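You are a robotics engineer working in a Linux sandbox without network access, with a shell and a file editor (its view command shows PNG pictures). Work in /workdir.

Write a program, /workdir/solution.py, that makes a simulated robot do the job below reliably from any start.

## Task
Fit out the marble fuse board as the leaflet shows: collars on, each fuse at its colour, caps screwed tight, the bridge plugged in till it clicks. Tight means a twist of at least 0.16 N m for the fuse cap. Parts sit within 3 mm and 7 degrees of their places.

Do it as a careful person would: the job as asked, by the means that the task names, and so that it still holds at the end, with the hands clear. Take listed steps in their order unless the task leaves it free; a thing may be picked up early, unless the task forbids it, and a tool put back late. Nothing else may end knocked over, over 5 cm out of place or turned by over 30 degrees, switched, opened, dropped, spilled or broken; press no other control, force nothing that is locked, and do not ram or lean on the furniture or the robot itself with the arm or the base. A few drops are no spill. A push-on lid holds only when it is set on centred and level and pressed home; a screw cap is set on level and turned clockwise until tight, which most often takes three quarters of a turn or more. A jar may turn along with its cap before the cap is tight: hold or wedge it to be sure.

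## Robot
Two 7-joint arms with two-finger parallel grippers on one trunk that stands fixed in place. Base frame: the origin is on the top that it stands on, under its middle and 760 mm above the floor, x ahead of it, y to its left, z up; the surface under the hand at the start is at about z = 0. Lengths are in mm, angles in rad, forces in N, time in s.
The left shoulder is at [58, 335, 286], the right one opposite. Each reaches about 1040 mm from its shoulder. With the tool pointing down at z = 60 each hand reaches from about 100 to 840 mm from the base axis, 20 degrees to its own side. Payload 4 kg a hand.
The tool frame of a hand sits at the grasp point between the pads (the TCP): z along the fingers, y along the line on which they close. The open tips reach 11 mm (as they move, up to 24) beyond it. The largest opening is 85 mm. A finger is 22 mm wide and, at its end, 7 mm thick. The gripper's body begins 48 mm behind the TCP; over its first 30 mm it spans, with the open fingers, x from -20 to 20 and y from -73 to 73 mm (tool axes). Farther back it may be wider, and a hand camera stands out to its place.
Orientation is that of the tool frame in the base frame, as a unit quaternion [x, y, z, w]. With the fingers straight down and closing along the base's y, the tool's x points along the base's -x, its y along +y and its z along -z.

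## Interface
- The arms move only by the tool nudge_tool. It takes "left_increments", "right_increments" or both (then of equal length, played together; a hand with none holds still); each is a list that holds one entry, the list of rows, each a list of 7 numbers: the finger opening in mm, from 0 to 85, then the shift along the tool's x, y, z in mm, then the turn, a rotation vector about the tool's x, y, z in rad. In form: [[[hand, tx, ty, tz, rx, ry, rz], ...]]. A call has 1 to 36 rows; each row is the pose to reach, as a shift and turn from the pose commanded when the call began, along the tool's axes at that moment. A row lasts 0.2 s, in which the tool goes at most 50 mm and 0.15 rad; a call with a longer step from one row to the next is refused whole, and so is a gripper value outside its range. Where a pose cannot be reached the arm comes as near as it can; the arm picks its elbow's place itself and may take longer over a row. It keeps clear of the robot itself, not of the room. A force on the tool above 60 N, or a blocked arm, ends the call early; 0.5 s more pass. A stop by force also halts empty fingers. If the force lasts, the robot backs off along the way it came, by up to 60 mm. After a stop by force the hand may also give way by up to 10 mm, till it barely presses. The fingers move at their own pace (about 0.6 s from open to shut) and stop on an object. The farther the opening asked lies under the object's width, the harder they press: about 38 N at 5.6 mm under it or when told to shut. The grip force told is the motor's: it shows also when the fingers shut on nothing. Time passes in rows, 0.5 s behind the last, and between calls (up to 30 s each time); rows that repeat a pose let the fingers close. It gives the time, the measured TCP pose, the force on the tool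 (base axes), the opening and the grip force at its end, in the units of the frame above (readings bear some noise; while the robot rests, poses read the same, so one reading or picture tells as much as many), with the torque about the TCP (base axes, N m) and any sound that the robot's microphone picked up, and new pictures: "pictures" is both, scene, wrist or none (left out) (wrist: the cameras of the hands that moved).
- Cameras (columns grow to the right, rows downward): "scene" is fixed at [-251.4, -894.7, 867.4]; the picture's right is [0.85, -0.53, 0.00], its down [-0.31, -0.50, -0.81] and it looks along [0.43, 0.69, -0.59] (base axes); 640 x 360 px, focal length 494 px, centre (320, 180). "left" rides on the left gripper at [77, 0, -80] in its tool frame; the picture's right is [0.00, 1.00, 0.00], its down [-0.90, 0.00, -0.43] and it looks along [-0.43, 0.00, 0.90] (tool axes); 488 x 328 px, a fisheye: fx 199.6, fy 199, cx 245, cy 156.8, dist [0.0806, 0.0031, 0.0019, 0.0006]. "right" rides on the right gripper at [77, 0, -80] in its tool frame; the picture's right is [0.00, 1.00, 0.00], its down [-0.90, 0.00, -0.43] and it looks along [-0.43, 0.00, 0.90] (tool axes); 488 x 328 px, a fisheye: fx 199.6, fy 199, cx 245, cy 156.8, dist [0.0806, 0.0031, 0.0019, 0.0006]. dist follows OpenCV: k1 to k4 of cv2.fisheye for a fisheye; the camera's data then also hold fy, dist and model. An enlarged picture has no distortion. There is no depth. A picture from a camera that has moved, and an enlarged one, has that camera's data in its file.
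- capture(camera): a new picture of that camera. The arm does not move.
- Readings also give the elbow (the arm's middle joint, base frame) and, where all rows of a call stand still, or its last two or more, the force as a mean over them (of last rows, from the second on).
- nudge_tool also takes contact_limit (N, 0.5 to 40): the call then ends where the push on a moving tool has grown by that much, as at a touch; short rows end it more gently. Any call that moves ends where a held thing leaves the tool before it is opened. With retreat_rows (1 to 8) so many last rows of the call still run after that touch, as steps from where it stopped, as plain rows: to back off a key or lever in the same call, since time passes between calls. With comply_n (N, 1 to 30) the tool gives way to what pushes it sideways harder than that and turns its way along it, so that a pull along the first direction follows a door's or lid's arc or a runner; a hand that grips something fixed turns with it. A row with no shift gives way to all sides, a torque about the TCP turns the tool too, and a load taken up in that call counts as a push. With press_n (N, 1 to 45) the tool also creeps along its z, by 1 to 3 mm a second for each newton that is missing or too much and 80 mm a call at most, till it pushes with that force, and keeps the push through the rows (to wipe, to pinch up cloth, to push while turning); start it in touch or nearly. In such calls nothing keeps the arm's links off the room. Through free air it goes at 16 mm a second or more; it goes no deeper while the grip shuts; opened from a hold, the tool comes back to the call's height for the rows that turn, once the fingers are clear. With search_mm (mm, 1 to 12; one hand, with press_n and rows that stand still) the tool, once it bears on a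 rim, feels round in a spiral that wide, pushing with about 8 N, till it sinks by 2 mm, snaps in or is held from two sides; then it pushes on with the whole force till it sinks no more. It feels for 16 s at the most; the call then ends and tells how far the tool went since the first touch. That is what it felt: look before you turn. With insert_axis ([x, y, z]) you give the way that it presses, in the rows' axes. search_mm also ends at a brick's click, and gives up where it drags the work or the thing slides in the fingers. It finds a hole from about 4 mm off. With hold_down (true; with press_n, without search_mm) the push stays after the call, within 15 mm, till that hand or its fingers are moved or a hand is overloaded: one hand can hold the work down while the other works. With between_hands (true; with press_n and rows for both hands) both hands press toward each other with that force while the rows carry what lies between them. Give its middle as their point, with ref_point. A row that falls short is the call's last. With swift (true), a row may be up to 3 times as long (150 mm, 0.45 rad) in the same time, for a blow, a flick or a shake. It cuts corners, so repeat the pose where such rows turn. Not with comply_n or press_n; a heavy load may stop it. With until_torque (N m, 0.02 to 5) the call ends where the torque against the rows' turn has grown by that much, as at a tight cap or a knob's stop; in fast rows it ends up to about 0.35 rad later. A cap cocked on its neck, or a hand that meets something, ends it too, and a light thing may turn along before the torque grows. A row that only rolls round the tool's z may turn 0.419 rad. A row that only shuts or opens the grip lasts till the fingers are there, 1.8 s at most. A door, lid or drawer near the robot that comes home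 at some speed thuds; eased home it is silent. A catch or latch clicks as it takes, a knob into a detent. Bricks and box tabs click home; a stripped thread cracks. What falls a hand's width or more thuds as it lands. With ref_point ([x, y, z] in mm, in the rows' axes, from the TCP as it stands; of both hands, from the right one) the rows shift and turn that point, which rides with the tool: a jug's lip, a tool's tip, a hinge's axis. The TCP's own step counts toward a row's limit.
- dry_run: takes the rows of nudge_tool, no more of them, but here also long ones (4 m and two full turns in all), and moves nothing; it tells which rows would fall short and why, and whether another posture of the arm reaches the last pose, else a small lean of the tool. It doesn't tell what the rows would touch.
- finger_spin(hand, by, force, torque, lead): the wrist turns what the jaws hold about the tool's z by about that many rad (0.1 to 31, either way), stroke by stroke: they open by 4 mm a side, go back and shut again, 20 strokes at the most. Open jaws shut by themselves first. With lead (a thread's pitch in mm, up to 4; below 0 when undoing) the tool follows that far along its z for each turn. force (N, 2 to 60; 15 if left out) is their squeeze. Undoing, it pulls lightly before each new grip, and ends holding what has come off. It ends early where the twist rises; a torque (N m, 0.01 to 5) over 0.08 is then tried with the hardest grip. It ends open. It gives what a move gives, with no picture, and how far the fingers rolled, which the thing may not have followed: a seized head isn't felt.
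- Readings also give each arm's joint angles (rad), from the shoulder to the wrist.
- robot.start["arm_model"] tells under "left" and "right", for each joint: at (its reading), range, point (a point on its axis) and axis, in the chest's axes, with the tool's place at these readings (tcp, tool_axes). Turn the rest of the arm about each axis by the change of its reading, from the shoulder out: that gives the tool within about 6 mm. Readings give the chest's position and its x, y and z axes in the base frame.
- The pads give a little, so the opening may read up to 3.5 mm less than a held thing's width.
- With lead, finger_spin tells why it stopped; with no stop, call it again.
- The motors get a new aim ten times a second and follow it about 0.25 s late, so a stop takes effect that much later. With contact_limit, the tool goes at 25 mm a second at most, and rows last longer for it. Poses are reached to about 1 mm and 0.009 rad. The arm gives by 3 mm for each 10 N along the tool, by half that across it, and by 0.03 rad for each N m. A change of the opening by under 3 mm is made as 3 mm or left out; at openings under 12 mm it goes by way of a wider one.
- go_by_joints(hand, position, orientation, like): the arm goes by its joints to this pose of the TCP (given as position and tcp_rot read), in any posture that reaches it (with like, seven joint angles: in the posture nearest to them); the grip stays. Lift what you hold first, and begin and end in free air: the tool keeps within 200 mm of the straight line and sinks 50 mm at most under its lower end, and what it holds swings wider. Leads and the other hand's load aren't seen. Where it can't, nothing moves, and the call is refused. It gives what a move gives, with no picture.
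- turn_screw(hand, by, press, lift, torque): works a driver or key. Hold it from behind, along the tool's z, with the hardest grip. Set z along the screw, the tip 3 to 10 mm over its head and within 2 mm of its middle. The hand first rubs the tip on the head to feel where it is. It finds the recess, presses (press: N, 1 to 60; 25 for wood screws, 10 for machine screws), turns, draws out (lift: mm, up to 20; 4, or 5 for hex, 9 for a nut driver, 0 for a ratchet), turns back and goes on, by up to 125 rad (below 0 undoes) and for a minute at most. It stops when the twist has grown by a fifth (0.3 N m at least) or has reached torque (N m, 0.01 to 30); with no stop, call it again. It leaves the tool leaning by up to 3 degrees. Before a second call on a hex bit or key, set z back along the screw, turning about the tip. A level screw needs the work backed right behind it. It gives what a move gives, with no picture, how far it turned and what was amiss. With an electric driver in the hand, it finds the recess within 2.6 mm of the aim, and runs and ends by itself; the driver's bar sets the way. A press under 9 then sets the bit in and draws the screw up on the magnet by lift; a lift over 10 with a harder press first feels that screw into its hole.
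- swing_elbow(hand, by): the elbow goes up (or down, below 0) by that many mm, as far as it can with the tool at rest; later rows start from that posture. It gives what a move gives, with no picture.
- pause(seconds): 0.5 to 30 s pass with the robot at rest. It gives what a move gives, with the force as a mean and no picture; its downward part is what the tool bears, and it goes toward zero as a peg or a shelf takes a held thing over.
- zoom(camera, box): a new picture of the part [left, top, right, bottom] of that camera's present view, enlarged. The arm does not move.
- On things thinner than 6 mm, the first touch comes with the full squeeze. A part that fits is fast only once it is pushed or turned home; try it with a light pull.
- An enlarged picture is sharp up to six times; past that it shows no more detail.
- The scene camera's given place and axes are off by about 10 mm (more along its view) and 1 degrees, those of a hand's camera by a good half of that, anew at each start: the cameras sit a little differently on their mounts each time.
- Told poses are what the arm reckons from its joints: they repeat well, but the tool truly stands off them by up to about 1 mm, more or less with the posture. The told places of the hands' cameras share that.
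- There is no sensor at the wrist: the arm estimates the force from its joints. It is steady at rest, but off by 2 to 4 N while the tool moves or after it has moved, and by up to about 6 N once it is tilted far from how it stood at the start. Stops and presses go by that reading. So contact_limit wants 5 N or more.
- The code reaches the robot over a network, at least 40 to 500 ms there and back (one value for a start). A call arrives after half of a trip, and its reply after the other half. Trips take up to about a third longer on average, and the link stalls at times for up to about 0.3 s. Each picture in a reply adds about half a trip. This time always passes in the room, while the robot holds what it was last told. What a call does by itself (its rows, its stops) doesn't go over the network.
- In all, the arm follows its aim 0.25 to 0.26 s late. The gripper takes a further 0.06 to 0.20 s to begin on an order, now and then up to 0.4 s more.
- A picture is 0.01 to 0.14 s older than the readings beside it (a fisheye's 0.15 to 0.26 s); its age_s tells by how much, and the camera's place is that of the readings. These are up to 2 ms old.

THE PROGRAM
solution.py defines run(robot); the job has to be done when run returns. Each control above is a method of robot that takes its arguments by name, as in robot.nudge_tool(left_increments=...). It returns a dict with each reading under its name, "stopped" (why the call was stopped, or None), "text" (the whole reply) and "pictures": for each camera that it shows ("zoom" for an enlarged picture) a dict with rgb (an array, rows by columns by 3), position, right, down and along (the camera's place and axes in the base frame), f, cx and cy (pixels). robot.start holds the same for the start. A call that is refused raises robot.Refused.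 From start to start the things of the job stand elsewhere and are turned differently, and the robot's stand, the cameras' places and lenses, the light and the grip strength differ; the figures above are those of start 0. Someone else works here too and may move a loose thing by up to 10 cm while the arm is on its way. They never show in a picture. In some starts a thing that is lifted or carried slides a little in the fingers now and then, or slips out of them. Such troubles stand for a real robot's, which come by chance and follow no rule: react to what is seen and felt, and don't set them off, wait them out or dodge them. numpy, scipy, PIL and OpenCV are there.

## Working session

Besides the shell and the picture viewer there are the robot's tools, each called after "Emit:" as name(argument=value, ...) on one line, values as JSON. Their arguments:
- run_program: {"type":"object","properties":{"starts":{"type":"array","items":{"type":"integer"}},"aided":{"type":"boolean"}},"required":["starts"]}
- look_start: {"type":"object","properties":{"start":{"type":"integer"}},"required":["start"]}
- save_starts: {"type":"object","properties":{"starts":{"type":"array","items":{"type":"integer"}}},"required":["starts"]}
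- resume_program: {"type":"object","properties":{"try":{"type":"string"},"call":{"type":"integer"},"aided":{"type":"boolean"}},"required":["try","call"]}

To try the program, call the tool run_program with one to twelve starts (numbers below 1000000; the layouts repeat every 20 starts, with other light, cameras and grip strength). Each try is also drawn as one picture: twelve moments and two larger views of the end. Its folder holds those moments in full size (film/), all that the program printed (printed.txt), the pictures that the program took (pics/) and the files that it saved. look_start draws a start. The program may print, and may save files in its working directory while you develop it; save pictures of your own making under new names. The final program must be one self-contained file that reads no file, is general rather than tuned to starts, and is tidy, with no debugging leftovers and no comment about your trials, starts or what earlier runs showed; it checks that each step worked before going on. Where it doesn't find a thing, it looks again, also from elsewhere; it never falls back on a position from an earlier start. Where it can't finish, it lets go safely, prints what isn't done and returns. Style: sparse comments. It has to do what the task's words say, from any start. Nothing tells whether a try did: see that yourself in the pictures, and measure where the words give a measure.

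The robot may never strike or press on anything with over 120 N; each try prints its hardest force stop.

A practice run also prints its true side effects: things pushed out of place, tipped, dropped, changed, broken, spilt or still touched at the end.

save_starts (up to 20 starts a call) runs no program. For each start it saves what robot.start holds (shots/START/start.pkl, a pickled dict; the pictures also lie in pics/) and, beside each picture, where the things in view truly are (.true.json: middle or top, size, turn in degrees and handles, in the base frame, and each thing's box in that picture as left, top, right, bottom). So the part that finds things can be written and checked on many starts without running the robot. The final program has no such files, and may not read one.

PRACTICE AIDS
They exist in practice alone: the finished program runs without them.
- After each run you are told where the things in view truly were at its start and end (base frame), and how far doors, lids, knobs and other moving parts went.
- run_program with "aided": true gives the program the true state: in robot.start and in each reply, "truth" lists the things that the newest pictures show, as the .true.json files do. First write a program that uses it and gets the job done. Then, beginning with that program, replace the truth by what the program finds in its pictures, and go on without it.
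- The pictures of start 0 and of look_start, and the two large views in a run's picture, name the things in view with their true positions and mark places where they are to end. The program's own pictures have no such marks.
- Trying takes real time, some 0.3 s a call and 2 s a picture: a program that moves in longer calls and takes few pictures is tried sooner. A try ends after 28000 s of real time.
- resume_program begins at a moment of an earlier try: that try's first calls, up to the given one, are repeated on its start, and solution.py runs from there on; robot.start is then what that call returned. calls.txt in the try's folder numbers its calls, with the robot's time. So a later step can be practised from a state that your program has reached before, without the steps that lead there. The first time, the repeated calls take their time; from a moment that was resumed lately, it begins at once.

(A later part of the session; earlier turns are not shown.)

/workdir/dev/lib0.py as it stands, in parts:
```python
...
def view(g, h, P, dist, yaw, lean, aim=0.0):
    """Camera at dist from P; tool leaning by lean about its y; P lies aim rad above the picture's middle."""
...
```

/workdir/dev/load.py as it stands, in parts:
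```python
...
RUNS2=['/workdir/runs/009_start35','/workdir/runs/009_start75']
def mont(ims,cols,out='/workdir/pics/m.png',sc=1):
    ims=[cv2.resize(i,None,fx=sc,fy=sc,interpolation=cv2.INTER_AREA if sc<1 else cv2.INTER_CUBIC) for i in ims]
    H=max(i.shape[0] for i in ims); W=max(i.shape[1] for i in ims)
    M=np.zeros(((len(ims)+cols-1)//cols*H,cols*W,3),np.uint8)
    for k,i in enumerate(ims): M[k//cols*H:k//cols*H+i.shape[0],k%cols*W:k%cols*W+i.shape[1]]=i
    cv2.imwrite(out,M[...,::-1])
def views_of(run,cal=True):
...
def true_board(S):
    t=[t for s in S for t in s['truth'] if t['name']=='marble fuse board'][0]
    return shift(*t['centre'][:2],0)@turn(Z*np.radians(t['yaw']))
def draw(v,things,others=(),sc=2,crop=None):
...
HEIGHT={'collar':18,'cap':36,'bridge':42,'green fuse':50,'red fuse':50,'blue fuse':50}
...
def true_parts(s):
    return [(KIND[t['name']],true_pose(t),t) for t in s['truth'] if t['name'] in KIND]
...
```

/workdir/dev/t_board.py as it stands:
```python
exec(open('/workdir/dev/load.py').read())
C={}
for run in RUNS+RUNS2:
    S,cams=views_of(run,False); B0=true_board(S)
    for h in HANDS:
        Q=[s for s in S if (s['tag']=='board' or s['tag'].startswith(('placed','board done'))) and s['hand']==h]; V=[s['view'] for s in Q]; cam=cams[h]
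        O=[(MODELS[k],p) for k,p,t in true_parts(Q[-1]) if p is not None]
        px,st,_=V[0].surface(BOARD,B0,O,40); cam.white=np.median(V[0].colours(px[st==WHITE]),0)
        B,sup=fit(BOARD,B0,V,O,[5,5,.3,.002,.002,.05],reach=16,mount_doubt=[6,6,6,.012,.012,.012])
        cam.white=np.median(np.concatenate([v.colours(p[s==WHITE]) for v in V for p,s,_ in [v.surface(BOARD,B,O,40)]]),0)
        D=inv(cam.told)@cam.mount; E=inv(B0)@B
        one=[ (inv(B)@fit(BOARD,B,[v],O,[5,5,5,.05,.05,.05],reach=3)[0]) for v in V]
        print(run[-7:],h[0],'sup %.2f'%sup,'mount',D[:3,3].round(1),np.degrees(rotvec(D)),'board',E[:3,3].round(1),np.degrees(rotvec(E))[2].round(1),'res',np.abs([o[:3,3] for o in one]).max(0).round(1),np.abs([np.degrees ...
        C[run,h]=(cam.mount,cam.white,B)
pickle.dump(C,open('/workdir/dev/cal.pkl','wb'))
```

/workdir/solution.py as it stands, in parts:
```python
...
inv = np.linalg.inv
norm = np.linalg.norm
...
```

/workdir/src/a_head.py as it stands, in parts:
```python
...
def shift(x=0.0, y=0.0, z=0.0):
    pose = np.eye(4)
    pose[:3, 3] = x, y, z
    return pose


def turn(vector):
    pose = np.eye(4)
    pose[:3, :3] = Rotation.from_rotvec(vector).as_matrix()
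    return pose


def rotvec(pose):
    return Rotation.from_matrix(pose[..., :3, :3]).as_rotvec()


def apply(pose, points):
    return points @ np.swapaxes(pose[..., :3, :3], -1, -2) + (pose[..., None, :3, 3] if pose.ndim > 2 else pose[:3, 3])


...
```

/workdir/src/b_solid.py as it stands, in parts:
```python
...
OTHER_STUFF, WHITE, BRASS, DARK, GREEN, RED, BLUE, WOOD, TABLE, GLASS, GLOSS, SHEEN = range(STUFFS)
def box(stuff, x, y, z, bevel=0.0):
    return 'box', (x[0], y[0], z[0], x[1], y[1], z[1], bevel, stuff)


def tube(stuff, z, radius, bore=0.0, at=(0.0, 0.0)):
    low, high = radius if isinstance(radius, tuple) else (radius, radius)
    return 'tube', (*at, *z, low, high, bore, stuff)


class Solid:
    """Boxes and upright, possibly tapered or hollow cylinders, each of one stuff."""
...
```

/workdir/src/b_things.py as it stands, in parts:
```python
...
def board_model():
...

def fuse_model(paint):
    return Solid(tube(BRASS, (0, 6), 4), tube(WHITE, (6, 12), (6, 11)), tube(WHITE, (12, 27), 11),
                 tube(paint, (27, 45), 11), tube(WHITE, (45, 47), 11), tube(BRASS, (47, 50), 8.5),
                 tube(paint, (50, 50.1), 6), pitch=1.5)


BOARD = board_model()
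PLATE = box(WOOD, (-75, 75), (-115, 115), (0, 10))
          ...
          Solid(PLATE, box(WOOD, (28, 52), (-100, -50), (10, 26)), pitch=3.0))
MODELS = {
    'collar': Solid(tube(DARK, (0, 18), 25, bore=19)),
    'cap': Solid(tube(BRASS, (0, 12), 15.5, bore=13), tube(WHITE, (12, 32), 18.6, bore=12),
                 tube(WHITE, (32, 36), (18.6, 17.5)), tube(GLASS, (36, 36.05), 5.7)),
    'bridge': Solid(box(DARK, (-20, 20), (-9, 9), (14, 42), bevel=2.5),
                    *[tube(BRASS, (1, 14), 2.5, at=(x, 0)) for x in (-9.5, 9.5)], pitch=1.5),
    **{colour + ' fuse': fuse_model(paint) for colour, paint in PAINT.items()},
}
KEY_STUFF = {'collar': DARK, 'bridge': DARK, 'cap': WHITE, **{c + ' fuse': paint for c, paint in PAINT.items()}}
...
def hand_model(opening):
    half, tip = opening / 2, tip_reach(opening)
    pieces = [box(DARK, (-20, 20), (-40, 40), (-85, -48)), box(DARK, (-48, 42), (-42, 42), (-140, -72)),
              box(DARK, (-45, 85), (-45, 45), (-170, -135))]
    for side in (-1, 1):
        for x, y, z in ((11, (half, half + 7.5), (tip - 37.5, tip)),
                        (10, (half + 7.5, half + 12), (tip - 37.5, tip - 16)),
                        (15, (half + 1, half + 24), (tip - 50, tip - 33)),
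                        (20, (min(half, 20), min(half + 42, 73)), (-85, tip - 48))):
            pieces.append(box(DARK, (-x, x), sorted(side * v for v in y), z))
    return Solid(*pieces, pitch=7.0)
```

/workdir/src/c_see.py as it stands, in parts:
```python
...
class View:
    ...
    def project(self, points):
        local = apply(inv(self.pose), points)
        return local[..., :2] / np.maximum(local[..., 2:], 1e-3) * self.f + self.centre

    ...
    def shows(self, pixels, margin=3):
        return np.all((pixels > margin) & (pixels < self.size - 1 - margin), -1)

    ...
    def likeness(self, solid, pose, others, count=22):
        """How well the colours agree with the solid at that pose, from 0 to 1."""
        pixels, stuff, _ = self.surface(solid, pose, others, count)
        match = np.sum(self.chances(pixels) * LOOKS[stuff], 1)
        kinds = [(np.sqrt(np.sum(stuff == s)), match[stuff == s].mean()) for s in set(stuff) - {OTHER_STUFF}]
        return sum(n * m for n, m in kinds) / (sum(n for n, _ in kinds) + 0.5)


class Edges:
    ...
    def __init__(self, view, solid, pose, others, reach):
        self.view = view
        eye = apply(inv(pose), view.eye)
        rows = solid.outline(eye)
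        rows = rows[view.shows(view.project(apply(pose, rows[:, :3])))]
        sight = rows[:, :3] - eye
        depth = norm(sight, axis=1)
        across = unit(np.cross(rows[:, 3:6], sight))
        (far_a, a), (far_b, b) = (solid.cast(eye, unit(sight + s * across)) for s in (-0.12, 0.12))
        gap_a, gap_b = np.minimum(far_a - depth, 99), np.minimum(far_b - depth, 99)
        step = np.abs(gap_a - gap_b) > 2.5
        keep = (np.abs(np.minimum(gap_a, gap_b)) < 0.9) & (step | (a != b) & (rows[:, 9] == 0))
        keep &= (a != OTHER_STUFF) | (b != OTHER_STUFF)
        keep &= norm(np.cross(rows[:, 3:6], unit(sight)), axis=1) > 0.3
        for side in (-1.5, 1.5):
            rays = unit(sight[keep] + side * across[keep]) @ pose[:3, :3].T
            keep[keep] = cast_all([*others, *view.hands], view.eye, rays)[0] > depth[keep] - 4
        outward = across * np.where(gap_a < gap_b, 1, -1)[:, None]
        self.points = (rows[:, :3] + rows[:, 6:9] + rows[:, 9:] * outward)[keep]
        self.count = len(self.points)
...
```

```bash
cd /workdir; cat dev/exp_data.py; grep -h -i -B1 -A6 "dry" runs/00[2-5]*/printed.txt | head -40 | cut -c1-400; cat runs/009_start35/calls.txt | tail -45 | cut -c1-200; ls runs/009_start35 | head -20
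```

```text
import sys
def scene_shot(g,h):
    c=g.r.start['pictures']['scene']; P=apply(g.pose(h),np.array([20,0,-70.]))-c['position']; z=P@c['along']; u=np.array([P@c['right'],P@c['down']])*c['f']/z+[c['cx'],c['cy']]; w=130*c['f']/z
    try:
        r=g.r.zoom(camera='scene',box=[int(max(0,u[0]-w)),int(max(0,u[1]-w)),int(min(640,u[0]+w)),int(min(360,u[1]+w))]); g.n+=1; pickle.dump(dict(pic=r['pictures']['zoom'],tool=g.pose(h),hand=h,tag='scene'),open('scene%03d.pkl'%g.n,'wb'))
    except Exception as e: print(e)
def run(robot):
    sys.stdout=open('log.txt','w',buffering=1)
    g = Dev(robot)
    th = {}
    def note(r):
        for t in r['truth']: th[(t['name'], tuple(t['centre']))] = t
    note(robot.start)
    yaws = [0, 0.25, -0.25, 0.5, -0.5]
    if abs(g.swivel('left')) > 0.7:
        g.goto('left', g.cam_poses('left', (360, 280, 0), 400, yaws, 0.44), sw=(0.55,))
    g.travel(left=g.cam_poses('left', (360, 280, 0), 400, yaws, 0.44), right=g.cam_poses('right', (360, -280, 0), 400, yaws, 0.44))
    for h in HANDS:
        note(g.shot(h, None, 0, 'wide', box=[135, 35, 355, 225]))
    B = [t for k, t in th.items() if k[0] == 'marble fuse board'][0]['centre']
    for h in HANDS:
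        g.shot(h, (320, 0, 0), 190, 'middle')
    parts = [t for k, t in th.items() if k[0] in ('socket collar', 'fuse cap', 'two pin bridge') or k[0].endswith(' fuse')]
    for t in parts:
        g.shot('left' if t['centre'][1] > B[1] else 'right', t['centre'], 50, 'far ' + t['name'])
    for h, sg in (('right', -1), ('left', 1)):
        for lean, ys, d in ((0.3, [-0.3 * sg, 0, 0.3 * sg], 240), (0.0, [1.1 * sg, -1.3 * sg, 2 * sg], 230)):
            if g.travel(**{h: g.cam_poses(h, B, d, ys, lean, 0.15)}):
                g.shot(h, B, 125, 'board')
        g.shot(h, apply(g.pose(h), np.zeros(3)), 60, 'fingers')
        if h == 'right': scene_shot(g, h)
        own = [t for t in parts if (t['centre'][1] > B[1]) == (h == 'left')]
        odd = lambda t: -abs(t['tilt']) - (t['foot_top_z'][0] < 5)
        kinds = (('collar',), (' fuse',)) if h == 'left' else (('cap',), ('bridge',))
        for kind in kinds:
            t = sorted([t for t in own if t['name'].endswith(kind[0])], key=odd)[0]
            c = np.array(t['centre'])
            Ts = [shift(*c) @ downward(y, l) @ shift(0, 0, -100) for l in (0.2, 0.35, 0.5) for y in (0, 0.3, -0.3, 0.6, -0.6)]
            if g.travel(**{h: Ts}):
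                g.shot(h, c, 50, 'near ' + t['name'])
        if h == 'right':
            g.travel(right=g.cam_poses('right', (340, -330, 0), 330, yaws, 0.44))
DRY right [194, -206, 35] {'stopped': None, 'text': 'right hand would fall short: row 1 (row 1: joint 4 at its end (1 is at the shoulder); short by 57.0 mm and 0.0 rad; no clear posture reaches the last pose from here; it does with the tool turned by [-0.262, 0.0, 0.0] rad about the base axes)', 'right hand would fall short': 'row 1 (row 1: joint 4 at its end (1 is at the shoulder); short by 57.0 
DRY right [188, -328, 35] {'stopped': None, 'text': 'right hand would fall short: row 1 (row 1: joint 4 at its end (1 is at the shoulder); short by 118.0 mm and 0.0 rad; no clear posture reaches the last pose from here; it does with the tool turned by [-0.367, 0.367, 0.0] rad about the base axes)', 'right hand would fall short': 'row 1 (row 1: joint 4 at its end (1 is at the shoulder); short by 11
DRY left [225, 290, 20] {'stopped': None, 'text': 'left hand would fall short: row 1 (row 1: joint 4 at its end (1 is at the shoulder); short by 76.0 mm and 0.0 rad; no clear posture reaches the last pose from here; it does with the tool turned by [0.0, 0.262, 0.0] rad about the base axes)', 'left hand would fall short': 'row 1 (row 1: joint 4 at its end (1 is at the shoulder); short by 76.0 mm an
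DRY right [194, -206, 35] {'stopped': None, 'text': 'every row is in reach', 'every row is in reach': '', 'pictures': {}}
DRY right [188, -328, 35] {'stopped': None, 'text': 'right hand would fall short: row 1 (row 1: joint 4 at its end (1 is at the shoulder); short by 70.0 mm and 0.035 rad; no clear posture reaches the last pose from here; it does with the tool turned by [-0.175, 0.192, 0.035] rad about the base axes)', 'right hand would fall short': 'row 1 (row 1: joint 4 at its end (1 is at the shoulder); short by
DRY left [225, 290, 20] {'stopped': None, 'text': 'every row is in reach', 'every row is in reach': '', 'pictures': {}}
DRY right [194, -206, 35] {'stopped': None, 'text': 'every row is in reach', 'every row is in reach': '', 'pictures': {}}
DRY right [188, -328, 35] {'stopped': None, 'text': 'every row is in reach', 'every row is in reach': '', 'pictures': {}}
DRY left [225, 290, 20] {'stopped': None, 'text': 'every row is in reach', 'every row is in reach': '', 'pictures': {}}
DRY left [188, -328, 35] {'stopped': None, 'text': 'left hand would fall short: row 1 (row 1: the arm would meet the other arm; short by 382.0 mm and 0.0 rad; no clear posture reaches the last pose from here; it does with the tool turned by [-0.367, 0.367, 0.0] rad about the base axes)', 'left hand would fall short': 'row 1 (row 1: the arm would meet the other arm; short by 382.0 mm and 0.0 rad; n
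view right [314.  25. 166.] err [-0.3  0.2 -0. ] 0.006 None [0.518, 0.702, -0.382, 1.47, -0.086, 1.3, 2.327]
view right [220.  25. 156.] err [0.1 0.1 0.6] 0.007 None [1.384, 0.356, 0.009, 2.025, 0.433, 0.754, 1.445]
view right [263. -80. 159.] err [ 0.3  0.  -0.5] 0.005 None [-0.546, 0.473, -1.389, 2.473, 0.782, 0.225, 3.081]
view right [287.  58. 166.] err [0.  0.6 0.1] 0.004 None [0.717, 0.942, -0.881, 1.243, 0.634, 1.696, 2.962]
view right [ 317. -376.  105.] err [ 1.2 -0.4 -0.3] 0.006 None [-0.525, 0.632, -0.581, 1.988, 0.356, 1.098, 2.869]
view right [ 250. -187.  117.] err [0.2 0.6 0.5] 0.003 None [1.166, 0.354, 0.148, 2.3, 0.386, 0.775, 0.606]
142 355.7 s nudge_tool
143 357.9 s nudge_tool
144 358.7 s nudge_tool
145 358.8 s zoom
146 360.9 s nudge_tool
147 361.0 s zoom
148 362.0 s nudge_tool
149 363.3 s nudge_tool
150 363.4 s zoom
151 365.2 s nudge_tool
152 366.8 s nudge_tool
153 368.5 s nudge_tool
154 429.4 s finger_spin
155 429.5 s zoom
156 481.7 s finger_spin
157 481.8 s zoom
158 483.1 s nudge_tool
159 484.2 s nudge_tool
160 484.3 s zoom
161 487.5 s nudge_tool
162 487.6 s zoom
163 488.8 s nudge_tool
164 490.0 s nudge_tool
165 491.1 s nudge_tool
166 492.3 s nudge_tool
167 495.2 s nudge_tool
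168 496.0 s nudge_tool
169 496.1 s zoom
170 497.5 s nudge_tool
171 497.6 s zoom
172 504.0 s nudge_tool
173 505.8 s nudge_tool
174 505.8 s zoom
175 507.6 s nudge_tool
176 507.7 s zoom
177 509.5 s nudge_tool
178 509.6 s zoom
179 511.4 s nudge_tool
180 511.4 s zoom
181 514.0 s nudge_tool
182 515.2 s nudge_tool
183 515.3 s zoom
184 519.9 s nudge_tool
185 523.3 s nudge_tool
186 523.3 s zoom
calls.txt
film
film.png
log.txt
pics
printed.txt
shot001.pkl
shot002.pkl
shot003.pkl
shot004.pkl
shot005.pkl
shot006.pkl
shot007.pkl
shot008.pkl
shot009.pkl
shot010.pkl
shot011.pkl
shot012.pkl
shot013.pkl
shot014.pkl
```

```bash
cd /workdir; python3 - <<'E'
import re
p='src/b_things.py'; s=open(p).read()
a=s.index("def fuse_model"); b=s.index("BOARD = board_model()")
s=s[:a]+'''def fuse_model(paint):
    return Solid(tube(BRASS, (0, 6), 4), tube(WHITE, (6, 12), (6, 11)), tube(WHITE, (12, 24.7), 11),
                 tube(paint, (24.7, 44.5), 11.1), tube(WHITE, (44.5, 46.3), (11, 10.7)), tube(BRASS, (46.3, 50), 8.8),
                 tube(paint, (50, 50.1), 6), pitch=1.5)


'''+s[b:]
a=s.index("MODELS = {"); b=s.index("    **{colour + ' fuse'")
s=s[:a]+'''MODELS = {
    'collar': Solid(*[tube(stuff, z, 24.8, bore=18.4) for stuff, z in ((DARK, (0, 1.7)), (GLOSS, (1.7, 16.3)), (DARK, (16.3, 18)))],
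                    *[tube(SHEEN, (z, z + 0.05), 23.5, bore=19.4) for z in (-0.05, 18)]),
    'cap': Solid(tube(BRASS, (0, 12.9), 15, bore=13), tube(WHITE, (12.9, 26.8), 18.75, bore=12.5),
                 tube(WHITE, (26.8, 36), (18.75, 17.35)), tube(GLASS, (36, 36.05), 5.7)),
    'bridge': Solid(box(DARK, (-19.8, 19.8), (-8.9, 8.9), (14.4, 42), bevel=2.3),
                    *[tube(BRASS, (0.3, 14.4), 2.2, at=(x, 0)) for x in (-9.5, 9.5)], pitch=1.5),
'''+s[b:]
s=s.replace("box(DARK, (-45, 85), (-45, 45), (-170, -135))]","box(DARK, (-45, 85), (-45, 45), (-170, -135)), box(DARK, (60, 102), (-25, 25), (-115, -70))]")
open(p,'w').write(s)
p='src/c_see.py'; s=open(p).read()
s=s.replace("""        rows = rows[view.shows(view.project(apply(pose, rows[:, :3])))]
""","""        shown = view.shows(view.project(apply(pose, rows[:, :3])))
        rows, flank = rows[shown], np.flatnonzero(shown) >= len(solid.edges)
""")
s=s.replace("keep = (np.abs(np.minimum(gap_a, gap_b)) < 0.9) & (step","keep = (np.abs(np.minimum(gap_a, gap_b)) < np.where(flank, 5, 0.9)) & (step")
open(p,'w').write(s)
E
sed -n '/def outline/,/return np.concatenate(rows)/p' src/b_solid.py >/dev/null; cp dev/cal.pkl dev/cal_old.pkl; time python3 dev/t_board.py; python3 dev/t_near.py near; python3 dev/t_near.py far
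```

```text
start22 l sup 0.67 mount [-5.3  6.9 -0.3] [0.36 0.35 0.01] board [ 0.3  0.7 -0. ] -0.1 res [0.1 0.  0.2] 0.13
start22 r sup 0.65 mount [ 4.2 -3.6 -0.7] [-0.04 -0.16 -0.21] board [-0.1 -0.9 -0. ] -0.3 res [0.  0.1 0.3] 0.1
start26 l sup 0.63 mount [ 1.9 -4.1  2.9] [-0.18  0.09  0.13] board [0.5 0.  0. ] 0.9 res [0.  0.  0.1] 0.06
start26 r sup 0.65 mount [-4.9 -0.8  0.5] [-0.17 -0.11  0.06] board [ 0.5 -1.3  0. ] -0.1 res [0.  0.1 0.4] 0.22
start32 l sup 0.65 mount [ 4.9  0.1 -6.8] [0.06 0.06 0.26] board [ 0.4  0.2 -0. ] 0.7 res [0.  0.  0.1] 0.12
start32 r sup 0.62 mount [  4.2  -2.5 -12. ] [-0.2  -0.08 -0.03] board [ 0.5  0.5 -0. ] 0.4 res [0.  0.  0.1] 0.09
start38 l sup 0.64 mount [ 2.8 -2.  -8.2] [ 0.07 -0.03  0.08] board [-0.4 -1.1 -0. ] 0.1 res [0.  0.  0.2] 0.1
start38 r sup 0.62 mount [ 4.3 -3.7 10.6] [0.01 0.62 0.07] board [0.2 0.1 0. ] -0.4 res [0.  0.  0.1] 0.1
start23 l sup 0.65 mount [ 2.4  3.2 -5.2] [-0.01  0.03 -0.06] board [ 0.2 -0.1 -0. ] 0.0 res [0.  0.  0.2] 0.07
start23 r sup 0.69 mount [-0.7  3.2 -5.9] [-0.49 -0.31 -0.07] board [-0.3  0.5 -0. ] -0.4 res [0.  0.  0.1] 0.03
start24 l sup 0.67 mount [-4.7  3.1  0.2] [ 0.49 -0.25  0.17] board [ 0.  -0.2  0. ] 0.6 res [0. 0. 0.] 0.09
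start24 r sup 0.66 mount [ 2.1  1.1 -7.8] [-0.17 -0.51  0.14] board [-0.  -0.6 -0. ] 0.6 res [0.  0.  0.1] 0.12
start25 l sup 0.65 mount [ -3.    2.6 -10.7] [-0.23 -0.11 -0.17] board [-1.2 -1.6 -0. ] 0.6 res [0.  0.1 0.1] 0.16
start25 r sup 0.64 mount [-2.  -2.  -1.5] [-0.1  -0.01  0.23] board [-1.3 -0.5  0. ] 0.4 res [0.  0.1 0.4] 0.19
start28 l sup 0.64 mount [-2.5  1.3 -8.3] [-0.05  0.42 -0.21] board [-0.8 -0.1 -0. ] 0.1 res [0.1 0.  0.4] 0.06
start28 r sup 0.67 mount [ 1.6 -3.2 12.1] [ 0.31  0.34 -0.08] board [1.1 0.1 0. ] -0.2 res [0.  0.1 0.3] 0.1
start29 l sup 0.65 mount [ 4.5 -2.9  3.8] [-0.3   0.25  0.19] board [0.1 0.5 0. ] -0.7 res [0.  0.  0.4] 0.11
start29 r sup 0.63 mount [-1.5 -3.2  6.3] [ 0.24 -0.25  0.07] board [0.4 0.4 0. ] -0.7 res [0. 0. 0.] 0.11
start30 l sup 0.67 mount [ 5.9  2.1 -8. ] [ 0.28 -0.61 -0.11] board [-0.6  0.2 -0. ] 0.7 res [0. 0. 0.] 0.1
start30 r sup 0.65 mount [-2.2  3.  -4.8] [-0.59  0.11 -0.09] board [ 0.   1.4 -0. ] 0.4 res [0.  0.  0.2] 0.14
start33 l sup 0.64 mount [ -3.3   2.  -16.2] [0.48 0.07 0.13] board [-0.2  0.6 -0. ] -0.6 res [0.  0.  0.1] 0.08
start33 r sup 0.69 mount [ 3.2 -2.1  4.2] [-0.05  0.23  0.07] board [-0.5 -0.1  0. ] -0.5 res [0. 0. 0.] 0.06
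start39 l sup 0.67 mount [-6.8 -4.8  4.4] [ 0.76  0.38 -0.04] board [ 0.6 -0.9  0. ] 0.4 res [0.  0.  0.1] 0.14
start39 r sup 0.66 mount [-5.8 -3.2 -5.8] [-0.8  -0.37 -0.01] board [ 0.7  0.3 -0. ] 0.6 res [0.  0.  0.2] 0.08
start35 l sup 0.62 mount [-5.7 -1.   3.1] [-0.46 -0.4   0.1 ] board [ 5.3  0.4 -0. ] 0.5 res [0.3 0.9 1. ] 0.35
start35 r sup 0.66 mount [-0.4 -2.2 -4.3] [-0.35 -0.62  0.14] board [ 0.7 -0.1  0. ] -0.1 res [0.7 0.6 0.7] 0.9
start75 l sup 0.68 mount [-8.2  2.9 -3.1] [-0.26  0.35 -0.17] board [-1.  -0.5  0. ] 1.2 res [0.2 0.2 0.4] 0.24
start75 r sup 0.67 mount [-1.  -4.8 -6.4] [-0.76 -0.58 -0.55] board [-0.1 -0.9 -0.4] 1.1 res [0.4 0.3 0.8] 0.46
26 18 bridge [-1.  -1.1 -4.2] tilt 88/80 0.66
32 22 collar [ 2.2  1.1 -4.4] tilt 4/14 0.59
30 18 bridge [ 1.8 -1.4 -3. ] tilt 91/91 0.70
35 0 collar [-1.2 -4.9  0.1] tilt 0/0 0.69
35 4 collar [ 0.4 -5.5 -0. ] tilt 0/0 0.71
35 8 collar [ 0.5 -5.8  0. ] tilt 0/0 0.68
35 12 green fuse [ 0.7 -5.8  0.4] tilt 0/0 0.87
35 16 red fuse [-0.2 -5.6  0.2] tilt 0/0 0.86
35 20 blue fuse [-0.1 -5.6  0.3] tilt 0/0 0.80
cap 18 median [-0.49  0.11  0.04  0.85  0.85] mad [0.68 0.55 0.11 0.74 0.02]
idge 14 median [ 0.14  0.01 -1.3   0.33  0.76] mad [0.91 0.97 0.96 0.83 0.08]
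llar 18 median [-0.26 -0.06 -0.04  0.56  0.63] mad [0.73 0.81 0.09 0.36 0.05]
fuse 18 median [-0.36 -0.33  0.03  0.4   0.83] mad [0.52 0.54 0.16 0.14 0.03]
22 11 cap [-1.6  0.7 -4.2] tilt 2/0 0.70
26 10 bridge [-3.2 -0.5 -2.3] tilt 84/80 0.66
32 4 collar [-1.1  0.  -4.8] tilt 9/14 0.59
32 11 cap [-1.  -0.5 -4.5] tilt 1/0 0.75
23 13 cap [-1.3 -1.1 -3.8] tilt 1/0 0.83
24 12 cap [-1.8 -0.2 -1.1] tilt 108/0 0.41
28 10 bridge [-0.2 -0.6 -6.6] tilt 84/86 0.75
30 10 bridge [ 1.  -1.1 -4.3] tilt 89/91 0.76
33 12 cap [-2.4  1.  -4. ] tilt 1/0 0.73
llar 36 median [-0.52 -0.85  0.04  0.7   0.65] mad [1.37 0.5  0.08 0.22 0.05]
fuse 36 median [-0.46 -0.26  0.12  0.31  0.79] mad [1.21 0.73 0.07 0.19 0.07]
idge 12 median [-0.21 -0.32 -1.44  0.22  0.71] mad [0.43 0.42 1.55 1.63 0.06]
cap 36 median [-0.23  0.09 -0.03  0.57  0.77] mad [0.96 0.95 0.12 0.37 0.06]
real	0m11.896s
user	0m11.424s
sys	0m0.499s
```

```bash
cd /workdir; sed -i 's/B,sup=fit(BOARD,B0,V,O,\[5,5,.3/B,sup=fit(BOARD,B0,V,O,[.3 if run.endswith("t35") and h=="left" else 5]*2+[.3/' dev/t_board.py; python3 dev/t_board.py | tail -4
cat > dev/t_hand.py <<'E'
exec(open('/workdir/dev/load.py').read())
ims=[]; rng=np.random.default_rng(0)
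for run in RUNS2:
    S,cams=views_of(run)
    for n,s in enumerate(S):
        if not s['tag'].startswith('over'): continue
        v=s['view']; TP=true_parts(s); kind,_,t=min(TP,key=lambda x:norm(np.array(x[2]['centre'])-s['tool'][:3,3]))
        P=shift(*t['centre'])@turn(Z*np.radians(t['yaw']))@shift(0,0,-HEIGHT[kind]/2)
        O=[(MODELS[k],p) for k,p,u in TP if p is not None and u is not t]
        B0=true_board([s]); B,bs=fit(BOARD,B0,[v],O+[(MODELS[kind],P)],(3,3,.8,.004,.004,.03),reach=4)
        out=[]
        for k in range(6):
            d=s['tool'][:3,:3]@(rng.normal(size=3)*(1.5,.4,1.5)*(k>0))
            F,sup=fit(MODELS[kind],shift(*d)@P,[v],[],(3,1,3,.015,.05,.01),axes=s['tool'],reach=4)
            out.append([*(apply(inv(B),F[:3,3])-apply(inv(B0),P[:3,3]))@B[:3,:3].T@s['tool'][:3,:3],np.degrees(rotvec(inv(s['tool'])@F@inv(P)@s['tool'])[1]),sup])
        out=np.array(out); print(run[-2:],n,'%-10s'%kind,'board %.2f'%bs,(B[:3,3]-B0[:3,3]).round(1),'err',out.mean(0).round(2),'sd',out.std(0).round(2),'like %.2f'%v.likeness(MODELS[kind],F,[]))
        if run.endswith('35') and n in(1,13,26,44) or kind in('bridge',) or n in (1,26) : ims.append(draw(v,[(MODELS[kind],F),(BOARD,B)],O+[(MODELS[kind],F)],sc=1))
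mont(ims[:6],3)
E
python3 dev/t_hand.py
```

```text
start35 l sup 0.63 mount [-0.5 -1.6  3.1] [-0.86 -0.79  0.46] board [ 1.5  0.4 -0. ] 0.1 res [0.4 0.9 1.4] 0.53
start35 r sup 0.66 mount [-0.4 -2.2 -4.3] [-0.35 -0.62  0.14] board [ 0.7 -0.1  0. ] -0.1 res [0.7 0.6 0.7] 0.9
start75 l sup 0.68 mount [-8.2  2.9 -3.1] [-0.26  0.35 -0.17] board [-1.  -0.5  0. ] 1.2 res [0.2 0.2 0.4] 0.24
start75 r sup 0.67 mount [-1.  -4.8 -6.4] [-0.76 -0.58 -0.55] board [-0.1 -0.9 -0.4] 1.1 res [0.4 0.3 0.8] 0.46
35 1 collar     board 0.69 [-0.2 -1.6  0.6] err [-0.35  1.35  0.95  0.09  0.37] sd [0.98 0.2  2.6  5.07 0.06] like 0.89
35 5 collar     board 0.70 [ 0.4 -1.7  0.5] err [-0.86  0.32  1.17 -2.97  0.35] sd [0.04 0.   0.04 0.05 0.  ] like 0.93
35 9 collar     board 0.73 [ 0.9 -1.8  0.4] err [-0.61  1.31  1.22 -1.93  0.37] sd [0.07 0.01 0.05 0.1  0.  ] like 0.93
35 13 green fuse board 0.71 [ 1.  -1.9  0.9] err [ 0.7   1.28 -0.15 -0.27  0.77] sd [0.06 0.03 0.11 0.03 0.  ] like 0.74
35 17 red fuse   board 0.71 [ 1.  -1.6  0.4] err [ 1.39  0.57 -0.28 -0.74  0.77] sd [0.03 0.03 0.07 0.02 0.  ] like 0.71
35 21 blue fuse  board 0.73 [ 1.  -1.5  0.1] err [2.3  0.66 0.27 0.11 0.76] sd [0.04 0.02 0.07 0.02 0.  ] like 0.68
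35 26 cap        board 0.74 [-0.5 -0.6  0.6] err [ 0.89  0.84  0.71 -0.4   0.6 ] sd [0.19 0.06 0.12 0.15 0.  ] like 0.77
35 33 cap        board 0.72 [ 0.6 -0.7  0.5] err [1.05 0.88 1.18 0.69 0.59] sd [0.03 0.02 0.03 0.02 0.  ] like 0.79
35 40 cap        board 0.77 [-0.6 -0.7  0.7] err [-0.32  0.9   1.26  0.26  0.53] sd [0.09 0.03 0.22 0.1  0.  ] like 0.74
35 47 bridge     board 0.50 [ 0.4 -1.3  1.5] err [-0.61  0.36  3.19  1.11  0.8 ] sd [0.02 0.06 0.17 0.23 0.  ] like 0.91
75 1 red fuse   board 0.69 [-0.1  0.1 -0. ] err [ 0.48 -0.55  0.45  0.93  0.47] sd [0.3  0.43 0.53 0.2  0.  ] like 0.50
75 5 collar     board 0.71 [ 0.3  0.5 -0.1] err [ 0.03 -0.16  1.14 -0.32  0.31] sd [0.05 0.01 0.06 0.04 0.  ] like 0.85
75 9 collar     board 0.71 [ 0.7  0.8 -0.1] err [-0.63 -0.08  0.86 -1.72  0.31] sd [0.13 0.03 0.14 2.16 0.01] like 0.88
75 13 green fuse board 0.68 [0.1 0.5 0.2] err [ 0.3  -0.92 -0.02  0.34  0.8 ] sd [0.01 0.03 0.03 0.02 0.  ] like 0.72
75 17 red fuse   board 0.70 [ 0.2  0.4 -0.1] err [1.11 0.06 0.18 0.24 0.82] sd [0.01 0.01 0.03 0.01 0.  ] like 0.76
75 21 blue fuse  board 0.70 [0.6 0.  0.1] err [ 1.52 -0.32 -0.56  0.76  0.83] sd [0.03 0.01 0.08 0.03 0.  ] like 0.74
75 26 cap        board 0.70 [-0.1 -0.5 -0.9] err [ 0.53 -0.44 -0.11  1.08  0.61] sd [0.18 0.07 0.1  0.16 0.  ] like 0.68
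75 33 red fuse   board 0.70 [-0.1 -1.1 -0.5] err [ 1.4   0.31 -0.83  0.4   0.68] sd [0.05 0.05 0.11 0.08 0.  ] like 0.65
75 43 cap        board 0.70 [ 0.2 -0.8 -0. ] err [0.19 0.3  1.05 0.03 0.66] sd [0.04 0.02 0.02 0.04 0.  ] like 0.68
75 49 bridge     board 0.59 [ 0.2 -0.3 -0.5] err [-1.02  0.93  1.21 -0.95  0.8 ] sd [0.82 0.05 0.27 1.46 0.02] like 0.54
```

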